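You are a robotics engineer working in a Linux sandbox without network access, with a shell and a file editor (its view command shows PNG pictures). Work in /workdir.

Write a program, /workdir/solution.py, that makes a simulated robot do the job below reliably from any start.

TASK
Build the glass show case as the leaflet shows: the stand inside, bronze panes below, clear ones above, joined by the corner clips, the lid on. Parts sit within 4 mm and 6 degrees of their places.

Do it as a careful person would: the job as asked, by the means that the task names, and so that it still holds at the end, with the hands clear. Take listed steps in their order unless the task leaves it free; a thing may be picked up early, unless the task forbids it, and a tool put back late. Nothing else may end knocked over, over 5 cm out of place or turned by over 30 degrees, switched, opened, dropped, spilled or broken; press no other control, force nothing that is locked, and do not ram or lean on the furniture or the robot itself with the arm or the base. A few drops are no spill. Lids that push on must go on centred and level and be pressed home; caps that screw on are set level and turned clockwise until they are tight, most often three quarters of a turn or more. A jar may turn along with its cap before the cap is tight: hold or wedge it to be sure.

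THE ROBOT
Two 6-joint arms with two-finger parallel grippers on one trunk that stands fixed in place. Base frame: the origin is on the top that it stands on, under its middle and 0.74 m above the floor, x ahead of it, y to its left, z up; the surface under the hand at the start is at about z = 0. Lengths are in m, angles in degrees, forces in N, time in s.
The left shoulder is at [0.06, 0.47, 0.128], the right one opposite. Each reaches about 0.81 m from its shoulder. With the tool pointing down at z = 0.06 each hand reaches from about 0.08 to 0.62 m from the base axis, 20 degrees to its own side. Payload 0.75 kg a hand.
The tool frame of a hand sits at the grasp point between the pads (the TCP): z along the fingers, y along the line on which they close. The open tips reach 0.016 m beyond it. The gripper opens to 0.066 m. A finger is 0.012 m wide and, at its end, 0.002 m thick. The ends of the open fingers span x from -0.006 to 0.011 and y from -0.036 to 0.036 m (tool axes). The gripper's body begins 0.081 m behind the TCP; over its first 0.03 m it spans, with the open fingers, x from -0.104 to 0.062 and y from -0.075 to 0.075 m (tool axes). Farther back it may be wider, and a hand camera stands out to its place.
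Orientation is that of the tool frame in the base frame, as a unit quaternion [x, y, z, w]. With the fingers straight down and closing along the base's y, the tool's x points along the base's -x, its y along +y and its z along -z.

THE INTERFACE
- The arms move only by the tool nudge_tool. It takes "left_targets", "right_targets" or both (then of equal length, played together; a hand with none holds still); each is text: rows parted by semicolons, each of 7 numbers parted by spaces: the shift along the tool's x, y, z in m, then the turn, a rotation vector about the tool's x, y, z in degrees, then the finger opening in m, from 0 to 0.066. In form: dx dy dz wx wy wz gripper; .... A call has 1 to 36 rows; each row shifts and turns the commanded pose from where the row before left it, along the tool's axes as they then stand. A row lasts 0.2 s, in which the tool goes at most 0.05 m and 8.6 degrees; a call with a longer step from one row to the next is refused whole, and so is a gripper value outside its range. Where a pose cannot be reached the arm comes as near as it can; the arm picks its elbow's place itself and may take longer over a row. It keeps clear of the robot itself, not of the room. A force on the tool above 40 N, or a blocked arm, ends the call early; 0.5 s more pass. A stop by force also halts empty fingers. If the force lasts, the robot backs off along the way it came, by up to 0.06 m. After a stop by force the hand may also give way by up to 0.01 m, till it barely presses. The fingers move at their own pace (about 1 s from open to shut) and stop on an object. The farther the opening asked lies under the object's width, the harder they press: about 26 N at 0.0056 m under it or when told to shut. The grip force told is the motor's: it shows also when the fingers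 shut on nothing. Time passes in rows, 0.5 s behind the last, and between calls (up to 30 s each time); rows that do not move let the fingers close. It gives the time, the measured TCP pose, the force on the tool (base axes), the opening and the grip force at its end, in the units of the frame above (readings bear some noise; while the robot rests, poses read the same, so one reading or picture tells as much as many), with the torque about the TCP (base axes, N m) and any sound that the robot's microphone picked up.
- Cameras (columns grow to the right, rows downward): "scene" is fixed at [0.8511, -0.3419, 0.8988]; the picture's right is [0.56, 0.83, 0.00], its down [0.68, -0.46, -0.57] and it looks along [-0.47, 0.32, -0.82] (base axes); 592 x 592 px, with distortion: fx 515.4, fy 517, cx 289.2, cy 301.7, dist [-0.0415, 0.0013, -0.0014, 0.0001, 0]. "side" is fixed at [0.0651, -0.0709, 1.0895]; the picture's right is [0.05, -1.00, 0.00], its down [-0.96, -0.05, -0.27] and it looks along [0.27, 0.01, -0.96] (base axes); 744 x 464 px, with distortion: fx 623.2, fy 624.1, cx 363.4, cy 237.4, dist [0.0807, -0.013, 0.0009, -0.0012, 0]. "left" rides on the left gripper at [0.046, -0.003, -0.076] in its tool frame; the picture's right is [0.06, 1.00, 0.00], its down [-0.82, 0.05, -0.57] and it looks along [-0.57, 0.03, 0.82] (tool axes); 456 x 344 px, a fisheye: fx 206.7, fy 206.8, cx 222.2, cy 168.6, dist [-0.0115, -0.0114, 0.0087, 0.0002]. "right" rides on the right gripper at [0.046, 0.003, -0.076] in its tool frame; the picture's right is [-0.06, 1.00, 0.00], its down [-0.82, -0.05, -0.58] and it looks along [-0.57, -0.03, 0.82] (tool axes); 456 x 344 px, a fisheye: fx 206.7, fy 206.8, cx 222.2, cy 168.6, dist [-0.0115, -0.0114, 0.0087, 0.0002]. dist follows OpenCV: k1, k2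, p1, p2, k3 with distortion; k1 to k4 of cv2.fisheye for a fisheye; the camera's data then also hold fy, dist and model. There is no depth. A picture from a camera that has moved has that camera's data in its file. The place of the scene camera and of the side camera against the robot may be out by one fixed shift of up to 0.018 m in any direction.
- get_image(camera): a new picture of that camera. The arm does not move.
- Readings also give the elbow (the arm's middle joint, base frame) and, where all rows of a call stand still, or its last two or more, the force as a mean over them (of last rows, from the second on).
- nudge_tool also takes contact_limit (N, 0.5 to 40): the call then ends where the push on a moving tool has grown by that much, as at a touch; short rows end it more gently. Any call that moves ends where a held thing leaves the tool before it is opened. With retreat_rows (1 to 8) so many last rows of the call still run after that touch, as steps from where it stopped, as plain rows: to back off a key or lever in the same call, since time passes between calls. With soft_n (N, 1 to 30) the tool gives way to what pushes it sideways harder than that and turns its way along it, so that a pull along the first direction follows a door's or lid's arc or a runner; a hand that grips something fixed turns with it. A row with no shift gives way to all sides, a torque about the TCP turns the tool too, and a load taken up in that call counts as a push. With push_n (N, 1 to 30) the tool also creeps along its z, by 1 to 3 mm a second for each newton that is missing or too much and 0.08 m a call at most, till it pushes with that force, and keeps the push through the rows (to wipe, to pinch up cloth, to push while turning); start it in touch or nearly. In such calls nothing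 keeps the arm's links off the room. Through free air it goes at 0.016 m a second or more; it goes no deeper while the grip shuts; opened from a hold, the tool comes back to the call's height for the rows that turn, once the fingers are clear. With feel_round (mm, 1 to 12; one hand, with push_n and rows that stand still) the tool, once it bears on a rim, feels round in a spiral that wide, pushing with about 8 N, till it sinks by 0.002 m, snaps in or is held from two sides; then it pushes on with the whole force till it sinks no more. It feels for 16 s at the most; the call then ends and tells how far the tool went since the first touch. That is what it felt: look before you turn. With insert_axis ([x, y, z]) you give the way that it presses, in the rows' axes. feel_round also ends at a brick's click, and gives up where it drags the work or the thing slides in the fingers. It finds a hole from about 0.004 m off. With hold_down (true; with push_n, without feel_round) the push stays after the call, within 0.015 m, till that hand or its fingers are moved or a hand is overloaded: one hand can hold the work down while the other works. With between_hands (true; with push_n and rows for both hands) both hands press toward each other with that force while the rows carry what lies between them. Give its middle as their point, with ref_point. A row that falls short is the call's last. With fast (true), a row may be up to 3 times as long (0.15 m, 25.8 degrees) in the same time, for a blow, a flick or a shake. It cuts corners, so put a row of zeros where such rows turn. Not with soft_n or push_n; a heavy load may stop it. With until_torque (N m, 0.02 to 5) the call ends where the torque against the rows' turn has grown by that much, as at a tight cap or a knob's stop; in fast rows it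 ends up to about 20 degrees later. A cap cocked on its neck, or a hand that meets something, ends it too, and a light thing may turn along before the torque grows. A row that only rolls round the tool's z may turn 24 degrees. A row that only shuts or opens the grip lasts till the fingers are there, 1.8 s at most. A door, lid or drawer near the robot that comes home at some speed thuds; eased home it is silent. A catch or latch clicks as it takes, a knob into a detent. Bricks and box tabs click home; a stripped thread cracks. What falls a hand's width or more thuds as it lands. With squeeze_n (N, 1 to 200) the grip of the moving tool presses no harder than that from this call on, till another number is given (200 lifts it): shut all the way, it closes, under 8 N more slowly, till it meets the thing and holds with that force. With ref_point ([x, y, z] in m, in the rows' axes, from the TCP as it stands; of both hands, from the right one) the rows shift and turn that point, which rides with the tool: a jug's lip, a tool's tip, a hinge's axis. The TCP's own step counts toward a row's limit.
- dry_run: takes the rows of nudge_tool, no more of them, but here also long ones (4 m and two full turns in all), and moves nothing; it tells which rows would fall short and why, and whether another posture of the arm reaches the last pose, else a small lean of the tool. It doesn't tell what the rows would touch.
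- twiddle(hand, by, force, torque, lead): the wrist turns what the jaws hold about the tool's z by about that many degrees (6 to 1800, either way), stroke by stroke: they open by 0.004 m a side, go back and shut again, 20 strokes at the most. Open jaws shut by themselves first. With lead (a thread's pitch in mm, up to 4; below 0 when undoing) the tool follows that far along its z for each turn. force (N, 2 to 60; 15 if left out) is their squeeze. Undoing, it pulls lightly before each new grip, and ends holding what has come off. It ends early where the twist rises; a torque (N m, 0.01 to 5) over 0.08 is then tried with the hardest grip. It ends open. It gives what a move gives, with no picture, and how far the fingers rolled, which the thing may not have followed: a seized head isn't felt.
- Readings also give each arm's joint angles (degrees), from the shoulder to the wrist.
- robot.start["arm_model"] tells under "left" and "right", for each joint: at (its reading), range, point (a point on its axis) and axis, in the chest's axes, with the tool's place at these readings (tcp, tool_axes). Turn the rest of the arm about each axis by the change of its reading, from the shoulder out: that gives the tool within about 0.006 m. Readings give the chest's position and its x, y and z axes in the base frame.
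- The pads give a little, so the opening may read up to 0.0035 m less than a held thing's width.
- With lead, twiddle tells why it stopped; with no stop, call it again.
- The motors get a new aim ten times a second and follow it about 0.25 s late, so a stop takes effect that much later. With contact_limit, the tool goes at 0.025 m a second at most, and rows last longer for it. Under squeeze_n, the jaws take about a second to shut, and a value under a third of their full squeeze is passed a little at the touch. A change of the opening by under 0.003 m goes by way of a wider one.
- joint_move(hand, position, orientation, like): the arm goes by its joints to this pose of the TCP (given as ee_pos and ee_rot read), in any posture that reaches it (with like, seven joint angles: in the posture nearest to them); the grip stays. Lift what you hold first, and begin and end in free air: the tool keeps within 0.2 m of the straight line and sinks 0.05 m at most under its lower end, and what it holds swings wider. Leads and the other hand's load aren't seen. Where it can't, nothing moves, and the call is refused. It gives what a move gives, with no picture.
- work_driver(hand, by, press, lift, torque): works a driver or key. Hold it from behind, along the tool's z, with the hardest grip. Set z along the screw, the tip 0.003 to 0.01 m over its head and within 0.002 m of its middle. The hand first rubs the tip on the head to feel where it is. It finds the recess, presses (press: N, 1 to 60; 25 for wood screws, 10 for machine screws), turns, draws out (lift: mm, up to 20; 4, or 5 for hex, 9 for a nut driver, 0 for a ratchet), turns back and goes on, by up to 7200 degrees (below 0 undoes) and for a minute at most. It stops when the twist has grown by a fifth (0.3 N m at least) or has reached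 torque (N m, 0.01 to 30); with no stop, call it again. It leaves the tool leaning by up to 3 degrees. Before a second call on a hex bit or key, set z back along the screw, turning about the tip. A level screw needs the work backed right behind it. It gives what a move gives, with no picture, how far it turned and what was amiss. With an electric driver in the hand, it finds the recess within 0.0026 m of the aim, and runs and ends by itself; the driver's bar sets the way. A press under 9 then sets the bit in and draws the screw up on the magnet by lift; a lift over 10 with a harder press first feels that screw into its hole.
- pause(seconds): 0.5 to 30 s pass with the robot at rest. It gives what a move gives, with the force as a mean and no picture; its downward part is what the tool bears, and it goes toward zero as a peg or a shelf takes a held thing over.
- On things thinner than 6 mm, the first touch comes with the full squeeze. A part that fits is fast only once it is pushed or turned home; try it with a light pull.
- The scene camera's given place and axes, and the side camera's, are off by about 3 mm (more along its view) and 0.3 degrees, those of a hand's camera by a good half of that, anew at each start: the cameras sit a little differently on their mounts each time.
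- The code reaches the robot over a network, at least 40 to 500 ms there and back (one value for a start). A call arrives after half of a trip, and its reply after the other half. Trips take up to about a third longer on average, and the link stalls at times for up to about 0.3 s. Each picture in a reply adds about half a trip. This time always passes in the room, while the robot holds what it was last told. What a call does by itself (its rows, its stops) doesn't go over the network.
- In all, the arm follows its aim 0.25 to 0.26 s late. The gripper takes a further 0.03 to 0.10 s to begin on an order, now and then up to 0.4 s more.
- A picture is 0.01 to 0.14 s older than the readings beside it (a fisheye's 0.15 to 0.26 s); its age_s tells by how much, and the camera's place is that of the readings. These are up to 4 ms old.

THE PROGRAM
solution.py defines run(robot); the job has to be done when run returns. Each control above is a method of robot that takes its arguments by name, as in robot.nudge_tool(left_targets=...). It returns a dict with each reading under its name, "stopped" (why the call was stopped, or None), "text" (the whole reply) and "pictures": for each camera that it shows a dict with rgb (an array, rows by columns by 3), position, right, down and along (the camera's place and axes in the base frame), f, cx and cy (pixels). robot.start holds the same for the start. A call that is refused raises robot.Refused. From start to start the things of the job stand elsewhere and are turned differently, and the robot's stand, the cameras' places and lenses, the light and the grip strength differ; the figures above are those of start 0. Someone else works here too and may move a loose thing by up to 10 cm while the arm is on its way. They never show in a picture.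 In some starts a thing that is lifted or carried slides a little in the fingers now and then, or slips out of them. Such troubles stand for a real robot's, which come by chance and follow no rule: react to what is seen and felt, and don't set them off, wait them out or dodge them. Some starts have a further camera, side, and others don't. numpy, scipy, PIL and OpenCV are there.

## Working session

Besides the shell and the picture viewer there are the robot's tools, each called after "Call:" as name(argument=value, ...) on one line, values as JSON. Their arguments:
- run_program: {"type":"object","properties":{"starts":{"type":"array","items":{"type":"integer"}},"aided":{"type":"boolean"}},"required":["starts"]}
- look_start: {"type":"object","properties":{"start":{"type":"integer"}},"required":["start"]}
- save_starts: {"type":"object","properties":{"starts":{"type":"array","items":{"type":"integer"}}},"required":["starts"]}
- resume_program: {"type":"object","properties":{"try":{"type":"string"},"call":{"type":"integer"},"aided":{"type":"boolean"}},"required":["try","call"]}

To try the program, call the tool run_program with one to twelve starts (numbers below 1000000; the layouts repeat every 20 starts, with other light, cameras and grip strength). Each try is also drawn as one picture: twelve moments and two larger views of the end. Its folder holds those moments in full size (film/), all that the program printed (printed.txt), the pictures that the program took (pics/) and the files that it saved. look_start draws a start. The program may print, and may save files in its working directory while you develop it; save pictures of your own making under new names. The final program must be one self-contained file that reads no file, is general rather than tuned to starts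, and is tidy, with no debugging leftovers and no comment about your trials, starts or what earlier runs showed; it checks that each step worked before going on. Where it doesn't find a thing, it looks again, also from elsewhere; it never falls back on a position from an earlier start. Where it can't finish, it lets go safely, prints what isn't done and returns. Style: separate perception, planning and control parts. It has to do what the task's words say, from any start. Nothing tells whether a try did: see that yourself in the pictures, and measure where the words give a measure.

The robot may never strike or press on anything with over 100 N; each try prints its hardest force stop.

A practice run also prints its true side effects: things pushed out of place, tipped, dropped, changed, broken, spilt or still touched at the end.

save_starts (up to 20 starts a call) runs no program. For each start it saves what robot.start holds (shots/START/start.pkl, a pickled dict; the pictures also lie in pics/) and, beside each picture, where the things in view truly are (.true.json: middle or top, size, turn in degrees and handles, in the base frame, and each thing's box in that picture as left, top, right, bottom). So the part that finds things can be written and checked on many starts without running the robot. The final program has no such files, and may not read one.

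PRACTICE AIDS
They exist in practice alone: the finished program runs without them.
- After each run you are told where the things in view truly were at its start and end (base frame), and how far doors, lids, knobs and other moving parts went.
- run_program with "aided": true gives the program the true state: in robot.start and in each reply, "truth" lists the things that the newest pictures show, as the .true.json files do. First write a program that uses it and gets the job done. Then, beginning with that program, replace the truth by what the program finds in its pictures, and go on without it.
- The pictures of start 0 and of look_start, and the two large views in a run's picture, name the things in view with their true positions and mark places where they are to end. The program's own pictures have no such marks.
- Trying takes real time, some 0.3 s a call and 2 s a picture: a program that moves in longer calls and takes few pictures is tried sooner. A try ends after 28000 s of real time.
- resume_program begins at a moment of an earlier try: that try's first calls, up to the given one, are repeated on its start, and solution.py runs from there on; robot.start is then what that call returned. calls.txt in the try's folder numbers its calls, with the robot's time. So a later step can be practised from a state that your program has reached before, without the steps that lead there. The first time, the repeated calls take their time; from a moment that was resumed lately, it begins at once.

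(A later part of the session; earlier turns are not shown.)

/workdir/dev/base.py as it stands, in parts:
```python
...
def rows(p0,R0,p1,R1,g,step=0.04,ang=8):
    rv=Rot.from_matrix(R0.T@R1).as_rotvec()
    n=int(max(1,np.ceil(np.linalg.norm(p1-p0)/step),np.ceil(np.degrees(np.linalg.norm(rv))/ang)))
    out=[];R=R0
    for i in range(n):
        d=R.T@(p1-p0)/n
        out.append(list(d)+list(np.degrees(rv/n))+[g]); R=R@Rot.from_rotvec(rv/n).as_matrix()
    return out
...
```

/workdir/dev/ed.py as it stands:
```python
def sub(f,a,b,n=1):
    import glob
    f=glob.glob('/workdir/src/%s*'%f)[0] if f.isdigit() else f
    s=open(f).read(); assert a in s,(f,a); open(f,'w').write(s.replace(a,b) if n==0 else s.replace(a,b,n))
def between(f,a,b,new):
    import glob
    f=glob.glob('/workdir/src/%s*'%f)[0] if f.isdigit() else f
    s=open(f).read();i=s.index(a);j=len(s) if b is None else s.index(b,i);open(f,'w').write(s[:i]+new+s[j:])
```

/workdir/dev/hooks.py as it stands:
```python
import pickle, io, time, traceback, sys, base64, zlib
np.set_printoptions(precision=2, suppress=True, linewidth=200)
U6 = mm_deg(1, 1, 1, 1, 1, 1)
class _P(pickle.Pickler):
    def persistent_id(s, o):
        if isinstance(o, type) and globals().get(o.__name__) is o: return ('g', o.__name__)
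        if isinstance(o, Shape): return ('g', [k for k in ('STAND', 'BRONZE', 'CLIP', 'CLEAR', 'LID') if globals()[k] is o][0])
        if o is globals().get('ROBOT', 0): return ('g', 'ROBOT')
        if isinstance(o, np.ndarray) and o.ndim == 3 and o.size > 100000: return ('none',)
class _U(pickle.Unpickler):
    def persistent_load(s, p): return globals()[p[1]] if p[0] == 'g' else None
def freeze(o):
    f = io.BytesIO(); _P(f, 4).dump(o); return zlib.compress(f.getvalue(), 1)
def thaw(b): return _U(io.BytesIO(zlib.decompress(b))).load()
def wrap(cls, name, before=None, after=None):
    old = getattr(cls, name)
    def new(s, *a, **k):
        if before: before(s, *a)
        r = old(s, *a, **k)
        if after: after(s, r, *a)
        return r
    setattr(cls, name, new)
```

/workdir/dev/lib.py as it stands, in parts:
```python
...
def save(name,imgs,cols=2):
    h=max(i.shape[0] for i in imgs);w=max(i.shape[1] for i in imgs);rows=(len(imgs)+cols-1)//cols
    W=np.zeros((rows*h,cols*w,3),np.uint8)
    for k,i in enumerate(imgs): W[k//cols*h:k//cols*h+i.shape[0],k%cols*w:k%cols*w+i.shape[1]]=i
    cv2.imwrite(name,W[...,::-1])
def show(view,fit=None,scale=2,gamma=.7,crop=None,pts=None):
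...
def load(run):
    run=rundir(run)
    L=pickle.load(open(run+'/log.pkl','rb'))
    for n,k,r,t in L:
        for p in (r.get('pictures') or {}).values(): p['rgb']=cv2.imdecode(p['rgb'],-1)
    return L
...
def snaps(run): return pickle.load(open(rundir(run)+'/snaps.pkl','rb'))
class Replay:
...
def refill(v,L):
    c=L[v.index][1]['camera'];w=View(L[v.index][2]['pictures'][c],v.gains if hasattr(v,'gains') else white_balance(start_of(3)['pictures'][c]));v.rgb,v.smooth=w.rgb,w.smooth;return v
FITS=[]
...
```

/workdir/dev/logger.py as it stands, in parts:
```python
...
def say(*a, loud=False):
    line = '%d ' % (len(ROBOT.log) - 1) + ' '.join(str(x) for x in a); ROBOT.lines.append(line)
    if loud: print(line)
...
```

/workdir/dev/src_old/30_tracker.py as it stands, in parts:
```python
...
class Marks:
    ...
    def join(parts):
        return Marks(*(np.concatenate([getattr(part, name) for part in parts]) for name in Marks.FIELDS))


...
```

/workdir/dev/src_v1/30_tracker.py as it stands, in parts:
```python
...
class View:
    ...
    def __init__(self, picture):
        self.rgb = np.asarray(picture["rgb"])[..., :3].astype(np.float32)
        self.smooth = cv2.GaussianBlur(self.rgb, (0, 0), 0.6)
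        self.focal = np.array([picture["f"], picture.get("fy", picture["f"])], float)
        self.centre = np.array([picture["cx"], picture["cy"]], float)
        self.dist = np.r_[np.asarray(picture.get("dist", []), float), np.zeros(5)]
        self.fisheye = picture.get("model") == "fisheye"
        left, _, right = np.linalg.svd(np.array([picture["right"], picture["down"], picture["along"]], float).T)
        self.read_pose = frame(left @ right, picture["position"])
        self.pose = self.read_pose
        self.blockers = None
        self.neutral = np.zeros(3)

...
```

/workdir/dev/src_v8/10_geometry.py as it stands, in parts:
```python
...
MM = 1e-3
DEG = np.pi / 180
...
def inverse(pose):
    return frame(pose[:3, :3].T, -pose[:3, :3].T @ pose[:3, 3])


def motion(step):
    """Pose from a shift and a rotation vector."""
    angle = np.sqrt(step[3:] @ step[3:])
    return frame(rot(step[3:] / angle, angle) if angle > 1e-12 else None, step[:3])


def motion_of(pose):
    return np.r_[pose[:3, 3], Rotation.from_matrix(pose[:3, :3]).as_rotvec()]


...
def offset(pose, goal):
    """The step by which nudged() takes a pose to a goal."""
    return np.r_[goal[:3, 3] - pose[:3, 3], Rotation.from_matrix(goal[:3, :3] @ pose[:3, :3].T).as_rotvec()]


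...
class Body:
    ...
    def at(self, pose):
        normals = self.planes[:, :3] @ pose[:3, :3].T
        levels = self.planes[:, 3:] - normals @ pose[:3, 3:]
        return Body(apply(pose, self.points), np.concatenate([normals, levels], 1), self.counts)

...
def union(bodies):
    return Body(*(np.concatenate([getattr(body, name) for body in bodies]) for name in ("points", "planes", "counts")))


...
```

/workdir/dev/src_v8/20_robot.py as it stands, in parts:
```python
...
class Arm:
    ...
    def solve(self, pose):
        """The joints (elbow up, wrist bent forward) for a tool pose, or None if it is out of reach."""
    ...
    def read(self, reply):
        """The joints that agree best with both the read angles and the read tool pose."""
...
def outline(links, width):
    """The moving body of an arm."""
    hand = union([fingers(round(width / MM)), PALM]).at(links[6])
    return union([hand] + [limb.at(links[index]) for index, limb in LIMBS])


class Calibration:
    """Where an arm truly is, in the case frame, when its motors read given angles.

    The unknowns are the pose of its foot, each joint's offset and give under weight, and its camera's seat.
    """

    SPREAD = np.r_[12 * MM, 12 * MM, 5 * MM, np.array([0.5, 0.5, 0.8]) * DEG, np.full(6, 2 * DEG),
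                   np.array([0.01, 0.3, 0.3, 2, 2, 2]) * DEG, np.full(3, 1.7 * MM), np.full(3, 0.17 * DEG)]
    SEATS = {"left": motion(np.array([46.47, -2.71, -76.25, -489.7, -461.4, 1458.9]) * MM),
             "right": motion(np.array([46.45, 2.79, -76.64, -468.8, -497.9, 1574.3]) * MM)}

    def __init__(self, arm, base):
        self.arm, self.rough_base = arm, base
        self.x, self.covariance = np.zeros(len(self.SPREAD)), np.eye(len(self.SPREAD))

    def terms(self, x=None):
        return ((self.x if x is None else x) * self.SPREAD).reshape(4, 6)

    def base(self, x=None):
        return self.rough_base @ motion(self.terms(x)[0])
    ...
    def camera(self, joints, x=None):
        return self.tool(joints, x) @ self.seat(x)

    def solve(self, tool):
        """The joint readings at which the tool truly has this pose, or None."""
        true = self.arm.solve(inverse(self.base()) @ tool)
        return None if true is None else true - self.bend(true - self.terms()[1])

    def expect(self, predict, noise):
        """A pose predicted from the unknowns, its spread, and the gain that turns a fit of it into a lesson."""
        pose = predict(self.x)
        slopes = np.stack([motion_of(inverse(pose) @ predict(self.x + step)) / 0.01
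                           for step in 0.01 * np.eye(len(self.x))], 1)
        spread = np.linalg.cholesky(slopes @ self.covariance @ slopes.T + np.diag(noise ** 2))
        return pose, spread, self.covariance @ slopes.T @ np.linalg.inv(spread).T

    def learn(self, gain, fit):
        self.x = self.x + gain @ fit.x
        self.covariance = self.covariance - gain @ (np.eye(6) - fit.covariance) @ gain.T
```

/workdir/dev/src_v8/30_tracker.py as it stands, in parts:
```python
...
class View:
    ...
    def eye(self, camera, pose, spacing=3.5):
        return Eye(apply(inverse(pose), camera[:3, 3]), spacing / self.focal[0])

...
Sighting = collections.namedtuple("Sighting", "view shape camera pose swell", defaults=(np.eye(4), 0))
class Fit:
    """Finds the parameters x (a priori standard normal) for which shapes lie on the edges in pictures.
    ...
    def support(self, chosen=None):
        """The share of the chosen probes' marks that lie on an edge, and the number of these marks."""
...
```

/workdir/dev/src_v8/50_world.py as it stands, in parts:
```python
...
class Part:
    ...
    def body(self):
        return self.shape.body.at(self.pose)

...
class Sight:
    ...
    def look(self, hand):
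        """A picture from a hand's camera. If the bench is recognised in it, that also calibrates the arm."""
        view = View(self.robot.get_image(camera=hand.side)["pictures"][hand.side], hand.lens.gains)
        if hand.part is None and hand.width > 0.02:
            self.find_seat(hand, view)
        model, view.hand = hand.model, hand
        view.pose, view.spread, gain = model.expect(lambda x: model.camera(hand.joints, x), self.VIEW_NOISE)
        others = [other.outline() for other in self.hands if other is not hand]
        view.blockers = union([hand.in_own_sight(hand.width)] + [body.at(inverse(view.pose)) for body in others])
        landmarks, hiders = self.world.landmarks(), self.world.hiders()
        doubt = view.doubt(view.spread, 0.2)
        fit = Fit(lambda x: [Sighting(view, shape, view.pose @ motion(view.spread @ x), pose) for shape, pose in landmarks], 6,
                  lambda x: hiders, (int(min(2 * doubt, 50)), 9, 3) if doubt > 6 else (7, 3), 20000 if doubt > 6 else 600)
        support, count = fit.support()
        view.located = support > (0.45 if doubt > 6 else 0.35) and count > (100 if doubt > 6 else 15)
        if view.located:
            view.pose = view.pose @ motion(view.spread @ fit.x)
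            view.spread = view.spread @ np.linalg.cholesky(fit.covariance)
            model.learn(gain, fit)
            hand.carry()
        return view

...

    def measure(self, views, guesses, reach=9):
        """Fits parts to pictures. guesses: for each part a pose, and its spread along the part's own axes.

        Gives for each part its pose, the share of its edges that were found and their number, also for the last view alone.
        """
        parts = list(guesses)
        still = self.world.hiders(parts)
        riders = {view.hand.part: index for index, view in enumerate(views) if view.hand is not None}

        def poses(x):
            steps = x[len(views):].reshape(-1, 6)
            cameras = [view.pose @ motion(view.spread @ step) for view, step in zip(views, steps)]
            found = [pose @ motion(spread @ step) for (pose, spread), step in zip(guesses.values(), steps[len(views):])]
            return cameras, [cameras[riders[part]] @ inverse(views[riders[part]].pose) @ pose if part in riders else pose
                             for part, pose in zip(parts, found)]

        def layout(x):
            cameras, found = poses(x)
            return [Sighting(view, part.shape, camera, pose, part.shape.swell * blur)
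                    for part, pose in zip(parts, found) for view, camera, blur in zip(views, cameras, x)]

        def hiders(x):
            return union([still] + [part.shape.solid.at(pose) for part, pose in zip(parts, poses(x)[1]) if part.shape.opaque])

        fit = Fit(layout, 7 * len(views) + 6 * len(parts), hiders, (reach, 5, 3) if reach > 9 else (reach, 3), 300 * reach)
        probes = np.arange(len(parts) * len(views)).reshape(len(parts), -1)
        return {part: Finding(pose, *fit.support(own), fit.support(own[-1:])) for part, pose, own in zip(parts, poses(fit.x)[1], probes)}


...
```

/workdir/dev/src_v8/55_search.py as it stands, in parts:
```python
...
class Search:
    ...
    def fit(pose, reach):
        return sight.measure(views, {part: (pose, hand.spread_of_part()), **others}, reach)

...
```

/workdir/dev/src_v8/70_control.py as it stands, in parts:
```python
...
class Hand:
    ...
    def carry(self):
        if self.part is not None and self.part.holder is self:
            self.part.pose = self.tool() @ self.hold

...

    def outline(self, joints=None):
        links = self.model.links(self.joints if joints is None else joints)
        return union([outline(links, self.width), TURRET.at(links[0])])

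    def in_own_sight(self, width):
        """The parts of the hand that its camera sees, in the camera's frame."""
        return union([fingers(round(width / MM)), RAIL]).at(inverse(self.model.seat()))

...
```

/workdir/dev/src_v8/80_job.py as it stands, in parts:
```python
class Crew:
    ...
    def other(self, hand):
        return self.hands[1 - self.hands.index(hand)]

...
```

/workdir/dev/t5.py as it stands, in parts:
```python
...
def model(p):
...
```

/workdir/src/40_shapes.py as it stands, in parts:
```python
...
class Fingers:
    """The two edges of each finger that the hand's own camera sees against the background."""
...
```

```bash
cd /workdir; python3 - <<'E'
exec(open('dev/lib.py').read())
L=load('23:435'); ims=[]
for tag,i,b in snaps('23:435'):
    if tag=='look' and i in (3,15,17,19,21,82):
        ROBOT=Replay(L,i);S,hand=thaw(b); S.robot=ROBOT
        v=S.look(hand); f=FITS[-1]
        print(i,v.located,'%.2f %d'%f.support(),f.x, 'joints',np.degrees(hand.joints).round(0),'\n   ',(hand.model.terms()/[U6,[DEG]*6,[DEG]*6,U6]).ravel().round(1))
        if i in (3,15): ims.append(show(v,f,2,1))
save('v/a.png',ims,2)
E
```

```text
3 True 0.63 152 [ 0.05 -0.7  -0.95  0.02 -0.21  1.23] joints [ 9. -0. 84. -0. 97.  9.] 
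    [-8.9  5.   0.2  0.  -0.1 -0.4 -0.6 -1.2  0.1  1.5  0.4  1.7  0.  -0.1  0.   0.   0.  -0.   1.   0.9  0.2 -0.   0.   0. ]
15 True 0.76 404 [-0.22  1.88  0.28 -0.79  1.74  1.97] joints [  8. -34. 141.  44.  70.  16.] 
    [-9.9 -3.9 -0.8  0.1 -0.1 -0.6 -1.7 -0.9  0.   3.5 -0.5  0.2  0.  -0.1  0.  -4.2  0.2  0.2  1.   0.9  0.2 -0.   0.   0.1]
17 True 0.66 169 [-0.51 -3.8  -0.05  2.71 -0.98  1.21] joints [ -4. -14. 121.  18.  64. 109.] 
    [ 1.9 -7.1 -1.8 -0.1 -0.6 -0.2 -1.2 -3.8  1.6  3.8 -0.4  1.2  0.   0.2  0.2 -4.4  0.6  0.1  1.3  0.8  0.2 -0.  -0.2 -0. ]
19 True 0.64 199 [-2.26 -0.17 -1.23 -0.14  0.5   1.15] joints [-24. -22. 133.  20.  88.  -4.] 
    [-0.5 -6.  -2.2  0.1 -1.2 -0.4 -1.3 -1.9  1.   3.9 -0.3  1.   0.   0.2  0.1 -4.1 -0.1  0.   1.2  0.8  0.1 -0.  -0.1 -0. ]
21 True 0.69 276 [-0.91 -2.    1.41  0.18  2.24 -0.67] joints [ -16.  -12.  123.   17.   79. -113.] 
    [-0.5 -5.2 -0.8  0.4 -1.3 -0.5 -1.1 -1.6  1.   3.7 -0.3  1.   0.   0.2  0.  -3.9 -0.1  1.   1.2  0.7  0.2 -0.1 -0.1  0. ]
82 False 0.10 235 [ 0.55 -0.18  0.07 -0.27  0.3   0.33] joints [ 61.  27.  76. -23. 113. -33.] 
    [-0.5 -5.2 -0.8  0.4 -1.3 -0.5 -1.1 -1.6  1.   3.7 -0.3  1.   0.   0.2  0.  -3.9 -0.1  1.   1.2  0.7  0.2 -0.1 -0.1  0. ]
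```

View /workdir/v/a.png

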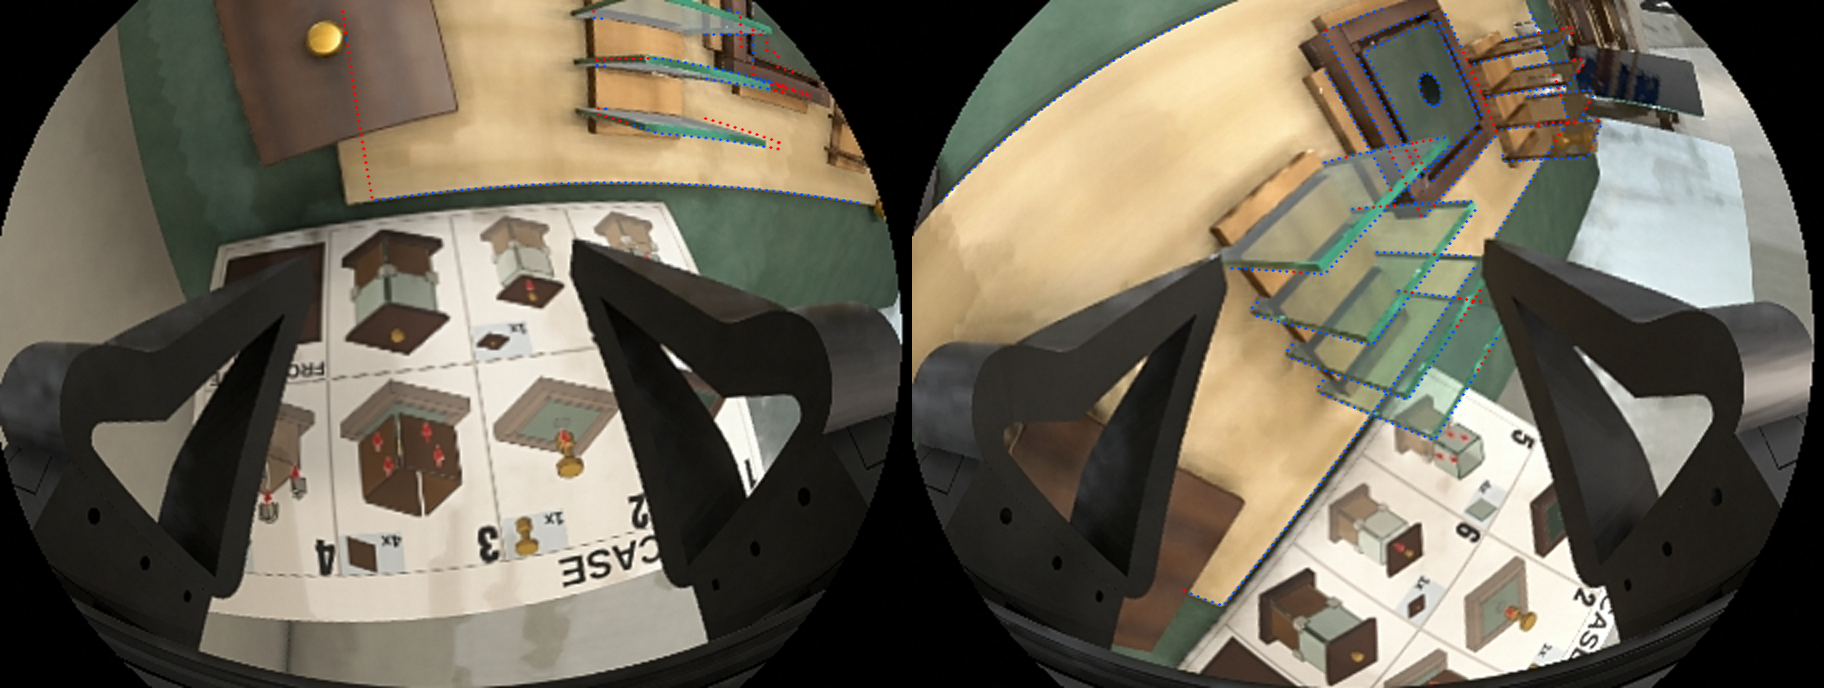

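```bash
cd /workdir; cat > dev/lessons.py <<'E'
exec(open('dev/lib.py').read())
OUT={}
_e=Calibration.expect;_l=Calibration.learn
def expect(s,predict,noise):
    pose=predict(s.x)
    s._sl=np.stack([motion_of(inverse(pose)@predict(s.x+st))/0.01 for st in 0.01*np.eye(len(s.x))],1);s._n=noise
    r=_e(s,predict,noise);s._sp=r[1];return r
def learn(s,gain,fit):
    doubt=np.linalg.inv(fit.information+1e-6*np.eye(6))
    W=np.linalg.inv(np.linalg.cholesky(s._sp@doubt@s._sp.T+np.diag(s._n**2)));rows=W@s._sl
    CUR.append((s.arm.side,IDX,'seat' if s._n[0]<3e-4 else 'view',rows,W@s._sp@(fit.x+doubt@fit.x)+rows@s.x,fit.support()))
    _l(s,gain,fit)
Calibration.expect,Calibration.learn=expect,learn
for run in sys.argv[2:]:
    L=load(run);CUR=OUT[run]=[]
    for tag,i,b in snaps(run):
        if tag=='look':
            IDX=i+1
            try: ROBOT=Replay(L,i);S,hand=thaw(b); S.robot=ROBOT;S.look(hand)
            except Exception as e: print(run,i,e)
    pickle.dump(OUT,open(sys.argv[1],'wb'))
E
R=$(ls runs | grep -E "^02[013]_" | sed -E 's/0(..)_start/\1:/'); set -- $R; echo $#; 
(python3 dev/lessons.py v/l1.pkl ${@:1:15} & python3 dev/lessons.py v/l2.pkl ${@:16}; wait) 2>&1 | tail
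```

```text
30
```

```bash
cd /workdir; cat > dev/lessons2.py <<'E'
import pickle,numpy as np
np.set_printoptions(precision=0,suppress=True,linewidth=220)
O={**pickle.load(open('v/l1.pkl','rb')),**pickle.load(open('v/l2.pkl','rb'))}
def loo(les):
    A=np.array([l[3] for l in les]);b=np.array([l[4] for l in les]);F=A.reshape(-1,24)
    C=np.linalg.inv(np.eye(24)+F.T@F);x=C@F.T@b.ravel();m=b-A@x
    return np.einsum('ni,ni->n',m,np.linalg.solve(np.eye(6)-A@C@A.transpose(0,2,1),m[...,None])[...,0])
for run,les in O.items():
    for side in ('left','right'):
        ls=[l for l in les if l[0]==side];vi=[k for k,l in enumerate(ls) if l[2]=='view']
        s=run+' '+side[0]+' first %d'%ls[vi[0]][1]
        for n in (3,5):
            e=loo(ls[:vi[n-1]+1]);s+=' | '+str(e[vi[:n]])
        e=loo(ls);ev=e[vi];es=np.delete(e,vi)
        print(s,'| all: first %.0f med %.0f max %.0f@%d n>25: %d/%d seatmax %.0f'%(ev[0],np.median(ev),ev.max(),ls[vi[ev.argmax()]][1],(ev>25).sum(),len(ev),es.max()))
E
python3 dev/lessons2.py
```

```text
20:340 l first 2 | [1. 1. 2.] | [2. 1. 2. 1. 1.] | all: first 1 med 2 max 8@164 n>25: 0/100 seatmax 3
20:340 r first 4 | [2. 8. 8.] | [2. 5. 5. 2. 2.] | all: first 6 med 2 max 16@16 n>25: 0/92 seatmax 6
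20:341 l first 2 | [1. 1. 1.] | [1. 1. 1. 1. 1.] | all: first 2 med 1 max 10@189 n>25: 0/121 seatmax 5
20:341 r first 4 | [1. 5. 6.] | [2. 6. 3. 4. 2.] | all: first 1 med 2 max 12@16 n>25: 0/69 seatmax 6
20:342 l first 2 | [1. 1. 1.] | [1. 1. 2. 1. 2.] | all: first 1 med 2 max 8@478 n>25: 0/108 seatmax 3
20:342 r first 4 | [3. 8. 7.] | [2. 6. 5. 2. 2.] | all: first 2 med 2 max 18@16 n>25: 0/78 seatmax 4
20:345 l first 2 | [0. 1. 1.] | [1. 1. 1. 1. 1.] | all: first 1 med 2 max 13@106 n>25: 0/92 seatmax 2
20:345 r first 4 | [1. 3. 3.] | [1. 2. 2. 2. 2.] | all: first 1 med 2 max 18@16 n>25: 0/81 seatmax 4
20:346 l first 2 | [2. 1. 1.] | [4. 2. 1. 2. 1.] | all: first 6 med 2 max 11@474 n>25: 0/100 seatmax 3
20:346 r first 4 | [2. 4. 3.] | [3. 4. 1. 1. 2.] | all: first 8 med 2 max 15@16 n>25: 0/92 seatmax 4
20:348 l first 2 | [0. 0. 1.] | [0. 0. 1. 1. 2.] | all: first 5 med 2 max 8@279 n>25: 0/76 seatmax 12
20:348 r first 4 | [1. 8. 6.] | [2. 5. 4. 4. 2.] | all: first 2 med 1 max 16@16 n>25: 0/63 seatmax 1
20:349 l first 2 | [1. 1. 1.] | [1. 2. 1. 2. 1.] | all: first 1 med 2 max 7@98 n>25: 0/86 seatmax 4
20:349 r first 4 | [1. 7. 8.] | [2. 6. 4. 4. 3.] | all: first 2 med 2 max 13@16 n>25: 0/84 seatmax 3
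20:350 l first 2 | [4. 5. 4.] | [3. 4. 4. 2. 1.] | all: first 16 med 2 max 16@2 n>25: 0/102 seatmax 3
20:350 r first 4 | [2. 5. 5.] | [2. 5. 2. 2. 2.] | all: first 2 med 2 max 14@16 n>25: 0/83 seatmax 10
20:352 l first 2 | [1. 1. 1.] | [2. 1. 2. 1. 1.] | all: first 1 med 2 max 11@207 n>25: 0/89 seatmax 5
20:352 r first 4 | [2. 5. 4.] | [2. 4. 3. 1. 3.] | all: first 3 med 2 max 15@198 n>25: 0/76 seatmax 3
20:354 l first 2 | [1. 1. 1.] | [3. 0. 3. 2. 1.] | all: first 5 med 2 max 15@120 n>25: 0/104 seatmax 4
20:354 r first 4 | [2. 7. 8.] | [2. 5. 5. 2. 4.] | all: first 3 med 2 max 8@16 n>25: 0/90 seatmax 7
20:359 l first 2 | [1. 1. 3.] | [1. 0. 2. 0. 1.] | all: first 2 med 2 max 7@88 n>25: 0/98 seatmax 4
20:359 r first 4 | [1. 5. 5.] | [1. 3. 2. 2. 1.] | all: first 1 med 2 max 12@16 n>25: 0/89 seatmax 12
20:362 l first 2 | [3. 4. 2.] | [3. 6. 2. 2. 1.] | all: first 1 med 1 max 11@306 n>25: 0/108 seatmax 3
20:362 r first 4 | [1. 3. 3.] | [1. 3. 2. 2. 3.] | all: first 7 med 2 max 9@300 n>25: 0/74 seatmax 2
21:361 l first 2 | [3. 2. 1.] | [4. 2. 1. 1. 1.] | all: first 3 med 2 max 16@241 n>25: 0/135 seatmax 4
21:361 r first 4 | [0. 5. 7.] | [1. 6. 2. 4. 3.] | all: first 0 med 2 max 11@16 n>25: 0/75 seatmax 3
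21:363 l first 2 | [1. 0. 1.] | [3. 2. 2. 1. 2.] | all: first 2 med 1 max 9@88 n>25: 0/95 seatmax 5
21:363 r first 4 | [1. 2. 3.] | [2. 3. 2. 6. 5.] | all: first 3 med 2 max 11@16 n>25: 0/85 seatmax 1
21:364 l first 2 | [1. 1. 1.] | [0. 0. 1. 0. 2.] | all: first 0 med 2 max 12@173 n>25: 0/88 seatmax 4
21:364 r first 4 | [3. 9. 7.] | [2. 7. 5. 3. 3.] | all: first 4 med 2 max 14@16 n>25: 0/75 seatmax 9
21:367 l first 7 | [3. 3. 1.] | [2. 4. 1. 1. 2.] | all: first 7 med 2 max 15@115 n>25: 0/96 seatmax 2
21:367 r first 4 | [1. 4. 4.] | [1. 3. 2. 2. 4.] | all: first 2 med 2 max 10@22 n>25: 0/84 seatmax 4
21:368 l first 2 | [5. 5. 3.] | [7. 4. 5. 4. 1.] | all: first 10 med 2 max 10@110 n>25: 0/79 seatmax 10
21:368 r first 4 | [2. 5. 4.] | [1. 4. 2. 3. 4.] | all: first 2 med 2 max 12@417 n>25: 0/80 seatmax 3
21:371 l first 2 | [3. 1. 3.] | [5. 2. 1. 2. 2.] | all: first 9 med 3 max 15@117 n>25: 0/97 seatmax 5
21:371 r first 4 | [1. 5. 4.] | [1. 6. 3. 4. 1.] | all: first 0 med 2 max 15@287 n>25: 0/96 seatmax 5
21:373 l first 2 | [3. 3. 3.] | [4. 2. 6. 3. 1.] | all: first 5 med 2 max 14@241 n>25: 0/93 seatmax 4
21:373 r first 4 | [1. 3. 4.] | [1. 3. 3. 3. 4.] | all: first 1 med 2 max 8@358 n>25: 0/85 seatmax 3
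21:375 l first 7 | [2. 3. 1.] | [3. 4. 1. 2. 1.] | all: first 3 med 2 max 8@88 n>25: 0/84 seatmax 3
21:375 r first 4 | [3. 7. 5.] | [4. 6. 3. 4. 3.] | all: first 4 med 2 max 11@16 n>25: 0/77 seatmax 2
21:376 l first 2 | [2. 2. 5.] | [2. 1. 4. 1. 3.] | all: first 3 med 2 max 9@100 n>25: 0/86 seatmax 3
21:376 r first 4 | [2. 4. 3.] | [4. 3. 3. 3. 1.] | all: first 2 med 2 max 8@287 n>25: 0/75 seatmax 4
21:377 l first 2 | [1. 1. 3.] | [1. 1. 3. 2. 1.] | all: first 2 med 2 max 11@93 n>25: 0/88 seatmax 6
21:377 r first 4 | [1. 5. 6.] | [1. 4. 4. 3. 3.] | all: first 2 med 3 max 16@16 n>25: 0/79 seatmax 3
21:378 l first 2 | [1. 1. 1.] | [1. 1. 1. 1. 2.] | all: first 1 med 3 max 11@427 n>25: 0/90 seatmax 7
21:378 r first 4 | [1. 5. 5.] | [1. 4. 3. 2. 3.] | all: first 1 med 2 max 9@16 n>25: 0/81 seatmax 5
21:382 l first 2 | [2. 2. 2.] | [3. 2. 2. 1. 1.] | all: first 1 med 2 max 15@168 n>25: 0/94 seatmax 3
21:382 r first 4 | [1. 6. 6.] | [1. 5. 3. 2. 4.] | all: first 4 med 3 max 12@300 n>25: 0/80 seatmax 3
23:423 l first 2 | [1. 1. 2.] | [3. 1. 3. 1. 3.] | all: first 7 med 2 max 16@59 n>25: 0/20 seatmax 2
23:423 r first 4 | [1. 3. 5.] | [1. 3. 3. 1. 2.] | all: first 3 med 2 max 7@103 n>25: 0/20 seatmax 2
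23:425 l first 2 | [1. 2. 1.] | [3. 1. 1. 1. 1.] | all: first 2 med 1 max 3@9 n>25: 0/20 seatmax 1
23:425 r first 4 | [2. 6. 7.] | [2. 6. 4. 2. 2.] | all: first 1 med 2 max 6@18 n>25: 0/20 seatmax 1
23:427 l first 2 | [2. 4. 3.] | [5. 6. 2. 3. 4.] | all: first 10 med 1 max 10@2 n>25: 0/20 seatmax 0
23:427 r first 4 | [1. 6. 7.] | [1. 7. 5. 4. 4.] | all: first 1 med 4 max 8@119 n>25: 0/20 seatmax 2
23:431 l first 7 | [1. 2. 3.] | [1. 4. 1. 1. 3.] | all: first 3 med 1 max 4@9 n>25: 0/19 seatmax 1
23:431 r first 4 | [2. 4. 3.] | [1. 6. 2. 2. 4.] | all: first 1 med 4 max 13@16 n>25: 0/20 seatmax 1
23:433 l first 2 | [3. 3. 5.] | [ 9.  2. 11.  3.  2.] | all: first 4 med 1 max 15@9 n>25: 0/20 seatmax 1
23:433 r first 4 | [1. 3. 2.] | [1. 5. 2. 5. 4.] | all: first 3 med 3 max 13@16 n>25: 0/20 seatmax 2
23:435 l first 7 | [4. 3. 1.] | [3. 4. 2. 2. 4.] | all: first 4 med 2 max 9@9 n>25: 0/19 seatmax 2
23:435 r first 4 | [32. 15. 30.] | [56. 16. 37. 12. 18.] | all: first 56 med 18 max 56@4 n>25: 2/5 seatmax 1
```

```bash
cd /workdir; cat dev/ed.py; cat > /tmp/e.py <<'E'
exec(open('dev/ed.py').read())
sub('20','''class Calibration:
''','''Forecast = collections.namedtuple("Forecast", "pose spread slopes")


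class Calibration:
''')
sub('20','''        self.x, self.covariance = np.zeros(len(self.SPREAD)), np.eye(len(self.SPREAD))
''','''        self.x, self.covariance, self.lessons = np.zeros(len(self.SPREAD)), np.eye(len(self.SPREAD)), []
''')
sub('20','''             "right": motion(np.array([46.45, 2.79, -76.64, -468.8, -497.9, 1574.3]) * MM)}
''','''             "right": motion(np.array([46.45, 2.79, -76.64, -468.8, -497.9, 1574.3]) * MM)}
    TOO_ODD = 26
''')
s=open('src/20_robot.py').read()
i=s.index('    def expect(self, predict, noise):')
s=s[:i]+'''    def expect(self, predict, noise):
        """A pose predicted from the unknowns, its spread, and how it changes with them."""
        pose = predict(self.x)
        slopes = np.stack([motion_of(inverse(pose) @ predict(self.x + step)) / 0.01
                           for step in 0.01 * np.eye(len(self.x))], 1)
        return Forecast(pose, np.linalg.cholesky(slopes @ self.covariance @ slopes.T + np.diag(noise ** 2)), slopes)

    def learn(self, forecast, fit, noise):
        """Adds what a fit about a forecast tells. Earlier lessons that do not square with all the others are left aside."""
        spread, doubt = forecast.spread, np.linalg.inv(fit.information + 1e-6 * np.eye(6))
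        weights = np.linalg.inv(np.linalg.cholesky(spread @ doubt @ spread.T + np.diag(noise ** 2)))
        self.lessons.append(weights @ np.c_[forecast.slopes, forecast.slopes @ self.x + spread @ (fit.x + doubt @ fit.x)])
        lessons = np.array(self.lessons)
        while True:
            rows, values = lessons[..., :-1], lessons[..., -1]
            self.covariance = np.linalg.inv(np.eye(len(self.x)) + np.einsum("nia,nib->ab", rows, rows))
            self.x = self.covariance @ np.einsum("nia,ni->a", rows, values)
            misses, freedom = values - rows @ self.x, np.eye(6) - rows @ self.covariance @ rows.transpose(0, 2, 1)
            oddness = np.einsum("ni,nij,nj->n", misses, np.linalg.inv(freedom), misses)
            if oddness.max() < self.TOO_ODD or oddness.argmax() == len(lessons) - 1:
                return
            lessons = np.delete(lessons, oddness.argmax(), 0)


'''
open('src/20_robot.py','w').write(s)
s=open('src/50_world.py').read()
i=s.index('        model, view.hand = hand.model, hand\n'); j=s.index('    def measure(self, views, guesses, reach=9):')
s=s[:i]+'''        view.hand, view.pose = hand, hand.model.camera(hand.joints)
        others = [other.outline() for other in self.hands if other is not hand]
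        view.blockers = union([hand.in_own_sight(hand.width)] + [body.at(inverse(view.pose)) for body in others])
        if self.find_camera(hand, view, self.VIEW_NOISE):
            self.find_camera(hand, view, 9 * self.VIEW_NOISE)
        return view

    def find_camera(self, hand, view, noise):
        """Fits the camera's pose to the landmarks. Tells whether many of their edges should be in view, but are not."""
        model, landmarks, hiders = hand.model, self.world.landmarks(), self.world.hiders()
        pose, spread, _ = forecast = model.expect(lambda x: model.camera(hand.joints, x), noise)
        doubt = view.doubt(spread, 0.2)
        reaches, tries, least = ((int(min(3 * doubt, 50)), 9, 3), 20000, (0.5, 100)) if doubt > 6 else ((7, 3), 600, (0.35, 15))
        fit = Fit(lambda x: [Sighting(view, shape, pose @ motion(spread @ x), at) for shape, at in landmarks], 6,
                  lambda x: hiders, reaches, tries)
        support, count = fit.support()
        view.located = support > least[0] and count > least[1]
        if view.located:
            view.pose, view.spread = pose @ motion(spread @ fit.x), spread @ np.linalg.cholesky(fit.covariance)
            model.learn(forecast, fit, self.VIEW_NOISE)
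            hand.carry()
        elif view.spread is None:
            view.spread = spread
        return support < 0.25 and count > 100

    def find_seat(self, hand, view):
        model, shape = hand.model, Fingers(hand.width)
        seat, spread, _ = forecast = model.expect(model.seat, self.SEAT_NOISE)
        fit = Fit(lambda x: [Sighting(view, shape, seat @ motion(spread @ x))], 6, lambda x: None,
                  (14, 4) if np.abs(spread).max() > 1.2 * MM else (4,), 600)
        if fit.support()[0] > 0.6:
            model.learn(forecast, fit, self.SEAT_NOISE)

'''+s[j:]
open('src/50_world.py','w').write(s)
E
python3 /tmp/e.py; grep -n "located" src/*.py dev/logger.py; head -20 src/10_geometry.py
```

```text
def sub(f,a,b,n=1):
    import glob
    f=glob.glob('/workdir/src/%s*'%f)[0] if f.isdigit() else f
    s=open(f).read(); assert a in s,(f,a); open(f,'w').write(s.replace(a,b) if n==0 else s.replace(a,b,n))
def between(f,a,b,new):
    import glob
    f=glob.glob('/workdir/src/%s*'%f)[0] if f.isdigit() else f
    s=open(f).read();i=s.index(a);j=len(s) if b is None else s.index(b,i);open(f,'w').write(s[:i]+new+s[j:])
src/30_tracker.py:47:        self.pose, self.spread, self.located = self.read_pose, None, False
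src/50_world.py:209:        view.located = support > least[0] and count > least[1]
src/50_world.py:210:        if view.located:
dev/logger.py:25:    if not v.located: say('  unlocated', hand.side)
"""Builds the glass show case: stand, bronze panes, corner clips, clear panes, lid.

All planning is done in the case frame: its origin lies on the table under the plinth's middle,
its x runs along the racks, its y toward the bronze rack, its z up.
"""
import collections
import contextlib
import functools
import itertools

import cv2
import numpy as np
from scipy.ndimage import maximum_filter1d
from scipy.optimize import linear_sum_assignment, linprog
from scipy.sparse.csgraph import dijkstra
from scipy.spatial import ConvexHull
from scipy.spatial.transform import Rotation

# ======================================================================================
# Geometry
```

```bash
cd /workdir; cat > /tmp/e.py <<'E'
exec(open('dev/ed.py').read())
between('50','        view.hand, view.pose = hand, hand.model.camera(hand.joints)\n','    def find_seat(self','''        view.hand = hand
        view.pose, view.spread, _ = hand.expect_camera(self.VIEW_NOISE)
        others = [other.outline() for other in self.hands if other is not hand]
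        view.blockers = union([hand.in_own_sight(hand.width)] + [body.at(inverse(view.pose)) for body in others])
        if not self.find_camera(hand, view, self.VIEW_NOISE):
            self.find_camera(hand, view, 9 * self.VIEW_NOISE)
        return view

    def find_camera(self, hand, view, noise):
        """Fits the camera's pose to the landmarks; tells whether they were recognised."""
        landmarks, hiders = self.world.landmarks(), self.world.hiders()
        pose, spread, _ = forecast = hand.expect_camera(noise)
        doubt = view.doubt(spread, 0.2)
        reaches, tries, least = ((int(min(3 * doubt, 50)), 9, 3), 20000, (0.48, 100)) if doubt > 6 else ((7, 3), 600, (0.35, 15))
        fit = Fit(lambda x: [Sighting(view, shape, pose @ motion(spread @ x), at) for shape, at in landmarks], 6,
                  lambda x: hiders, reaches, tries)
        recognised = np.greater(fit.support(), least).all()
        if recognised:
            view.pose, view.spread = pose @ motion(spread @ fit.x), spread @ np.linalg.cholesky(fit.covariance)
            hand.model.learn(forecast, fit, self.VIEW_NOISE)
            hand.carry()
        return recognised

''')
sub('30','self.pose, self.spread, self.located = self.read_pose, None, False\n        self.hand = self.blockers = None','self.pose = self.read_pose\n        self.spread = self.hand = self.blockers = None')
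sub('70','''    def outline(self, joints=None):
''','''    def expect_camera(self, noise):
        return self.model.expect(lambda x: self.model.camera(self.joints, x), noise)

    def outline(self, joints=None):
''')
sub('dev/logger.py',"""    if not v.located: say('  unlocated', hand.side)
""","""    if not v.located: say('  unlocated', hand.side)
def _found(s, r, hand, v, noise):
    v.located = r
    if r and noise[0] > 2 * MM: say('  RELOCATED', hand.side, loud=True)
wrap(Sight, 'find_camera', None, _found)
""")
open('dev/lib.py','a').write('''
wrap(Sight,'find_camera',None,lambda s,r,h,v,n:setattr(v,'located',r))
def _calstate(s,d):
    s.__dict__.update(d)
    if 'lessons' not in d:
        I=np.linalg.inv(s.covariance);w,V=np.linalg.eigh(I-np.eye(24));A=(V*np.sqrt(w.clip(1e-6))).T
        s.lessons=list(np.c_[A,np.linalg.solve(A.T,I@s.x)].reshape(4,6,25));s.TOO_ODD=1e9
Calibration.__setstate__=_calstate
''')
E
python3 /tmp/e.py; cat > dev/relook.py <<'E'
# replays all looks of a run with a fresh calibration chain
exec(open('dev/lib.py').read())
for run in sys.argv[2:]:
    L=load(run);M={};o={'left':[],'right':[]};n=0;t=time.time()
    for tag,i,b in snaps(run):
        if tag=='look' and i<int(sys.argv[1]):
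            ROBOT=Replay(L,i);S,hand=thaw(b); S.robot=ROBOT
            old=hand.model.camera(hand.joints)
            hand.model=M.setdefault(hand.side,Calibration(hand.arm,hand.model.rough_base))
            pre=hand.model.camera(hand.joints);v=S.look(hand);f=FITS[-1];n+=1
            o[hand.side].append('%s%.2f/%.1f/%.1f'%('' if v.located else 'U',f.support()[0],np.linalg.norm(offset(pre,v.pose)[:3])/MM,np.linalg.norm(offset(old,v.pose)[:3])/MM))
    for s in o: print(run,s[0],' '.join(o[s][:9]),'t/look %.2f'%((time.time()-t)/n))
E
python3 dev/relook.py 90 23:435 23:433 21:367 21:375 20:350;python3 - <<'E'
import pickle,numpy as np
O={**pickle.load(open('/workdir/v/l1.pkl','rb')),**pickle.load(open('/workdir/v/l2.pkl','rb'))}
s=[[l[5][0] for l in les if l[0]==side and l[2]=='view'][:3] for les in O.values() for side in('left','right')]
print(np.sort(s,0)[:5].round(2))
E
```

```text
23:435 l U0.84/2.7/2.7 0.69/11.9/11.9 0.68/4.2/4.2 0.74/1.4/1.4 0.91/0.6/0.6 0.80/2.3/2.3 0.79/0.6/0.6 0.80/0.1/0.1 0.78/0.2/0.2 t/look 0.21
23:435 r 0.63/22.3/22.3 0.76/8.5/8.5 0.66/6.2/6.2 0.66/2.0/6.2 0.71/1.1/3.6 0.79/2.7/9.6 t/look 0.21
23:433 l 0.71/10.2/10.2 0.82/1.4/1.4 0.84/2.3/2.3 0.83/2.3/2.3 0.80/0.9/0.9 0.76/1.0/1.0 0.74/0.4/0.4 0.75/0.5/0.5 0.75/0.3/0.3 t/look 0.16
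23:433 r 0.72/12.6/12.6 0.76/1.9/1.9 0.77/1.3/1.3 0.66/1.0/1.0 0.71/1.1/1.1 0.77/1.4/1.4 0.77/0.7/0.7 0.76/0.4/0.4 t/look 0.16
21:367 l U0.59/1.4/1.4 0.69/11.5/11.5 0.64/1.9/1.9 0.58/1.3/1.3 0.85/0.4/0.4 0.63/0.4/0.4 0.74/0.5/0.5 0.81/1.3/1.3 0.75/1.2/1.2 t/look 0.19
21:367 r 0.76/7.4/7.4 0.72/3.9/3.9 0.65/1.5/1.5 0.63/0.5/0.5 0.71/0.9/0.9 0.79/1.5/1.5 0.79/0.5/0.5 0.79/0.2/0.2 0.78/0.2/0.2 t/look 0.19
21:375 l U0.85/1.3/1.3 0.81/7.8/7.8 0.71/2.2/2.2 0.77/3.0/3.0 0.81/0.4/0.4 0.87/0.6/0.6 0.82/0.4/0.4 0.81/0.6/0.6 0.82/0.3/0.3 t/look 0.20
21:375 r 0.81/12.8/12.8 0.75/3.3/3.3 0.66/1.5/1.5 0.69/0.6/0.6 0.71/0.7/0.7 0.82/1.1/1.1 0.82/0.3/0.3 0.83/0.2/0.2 0.82/0.2/0.2 t/look 0.20
20:350 l 0.72/14.2/14.2 0.76/1.8/1.8 0.85/2.6/2.6 0.84/0.8/0.8 0.88/0.4/0.4 0.61/1.0/1.0 0.87/1.3/1.3 0.70/0.2/0.2 0.75/0.5/0.5 t/look 0.23
20:350 r 0.70/12.1/12.1 0.69/1.0/1.0 0.70/2.1/2.1 0.63/1.0/1.0 0.70/0.8/0.8 0.82/1.3/1.3 0.82/0.5/0.5 0.83/0.2/0.2 0.82/0.2/0.2 t/look 0.23
[[0.62 0.62 0.58]
 [0.63 0.62 0.61]
 [0.64 0.64 0.64]
 [0.65 0.66 0.65]
 [0.66 0.66 0.65]]
```

```bash
cd /workdir; cat > dev/depth.py <<'E'
exec(open('dev/lib.py').read())
D=[]
for s in (423,425,427,431,433,435):
    run='23:%d'%s;L=load(run);k=0
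    for tag,i,b in snaps(run):
        if tag=='depth':
            ROBOT=Replay(L,i);S,v,hand,pose=thaw(b);refill(v,L);D.append((s,i,(28,19,10,0)[k%4],S,v,hand,pose));k+=1
    del L
E
cat > /tmp/a.py <<'E'
exec(open('dev/depth.py').read())
ims=[]
for s,i,d,S,v,hand,pose in D:
    if s==425 and len(ims)<24:
        im=show(v,None,1.5,1,crop=(140,0,320,344));cv2.putText(im,f'{i} {d}',(4,16),0,.55,(255,255,0),1);ims.append(im)
save('v/a.png',ims,8)
E
python3 /tmp/a.py
```

```text
(no output)
```

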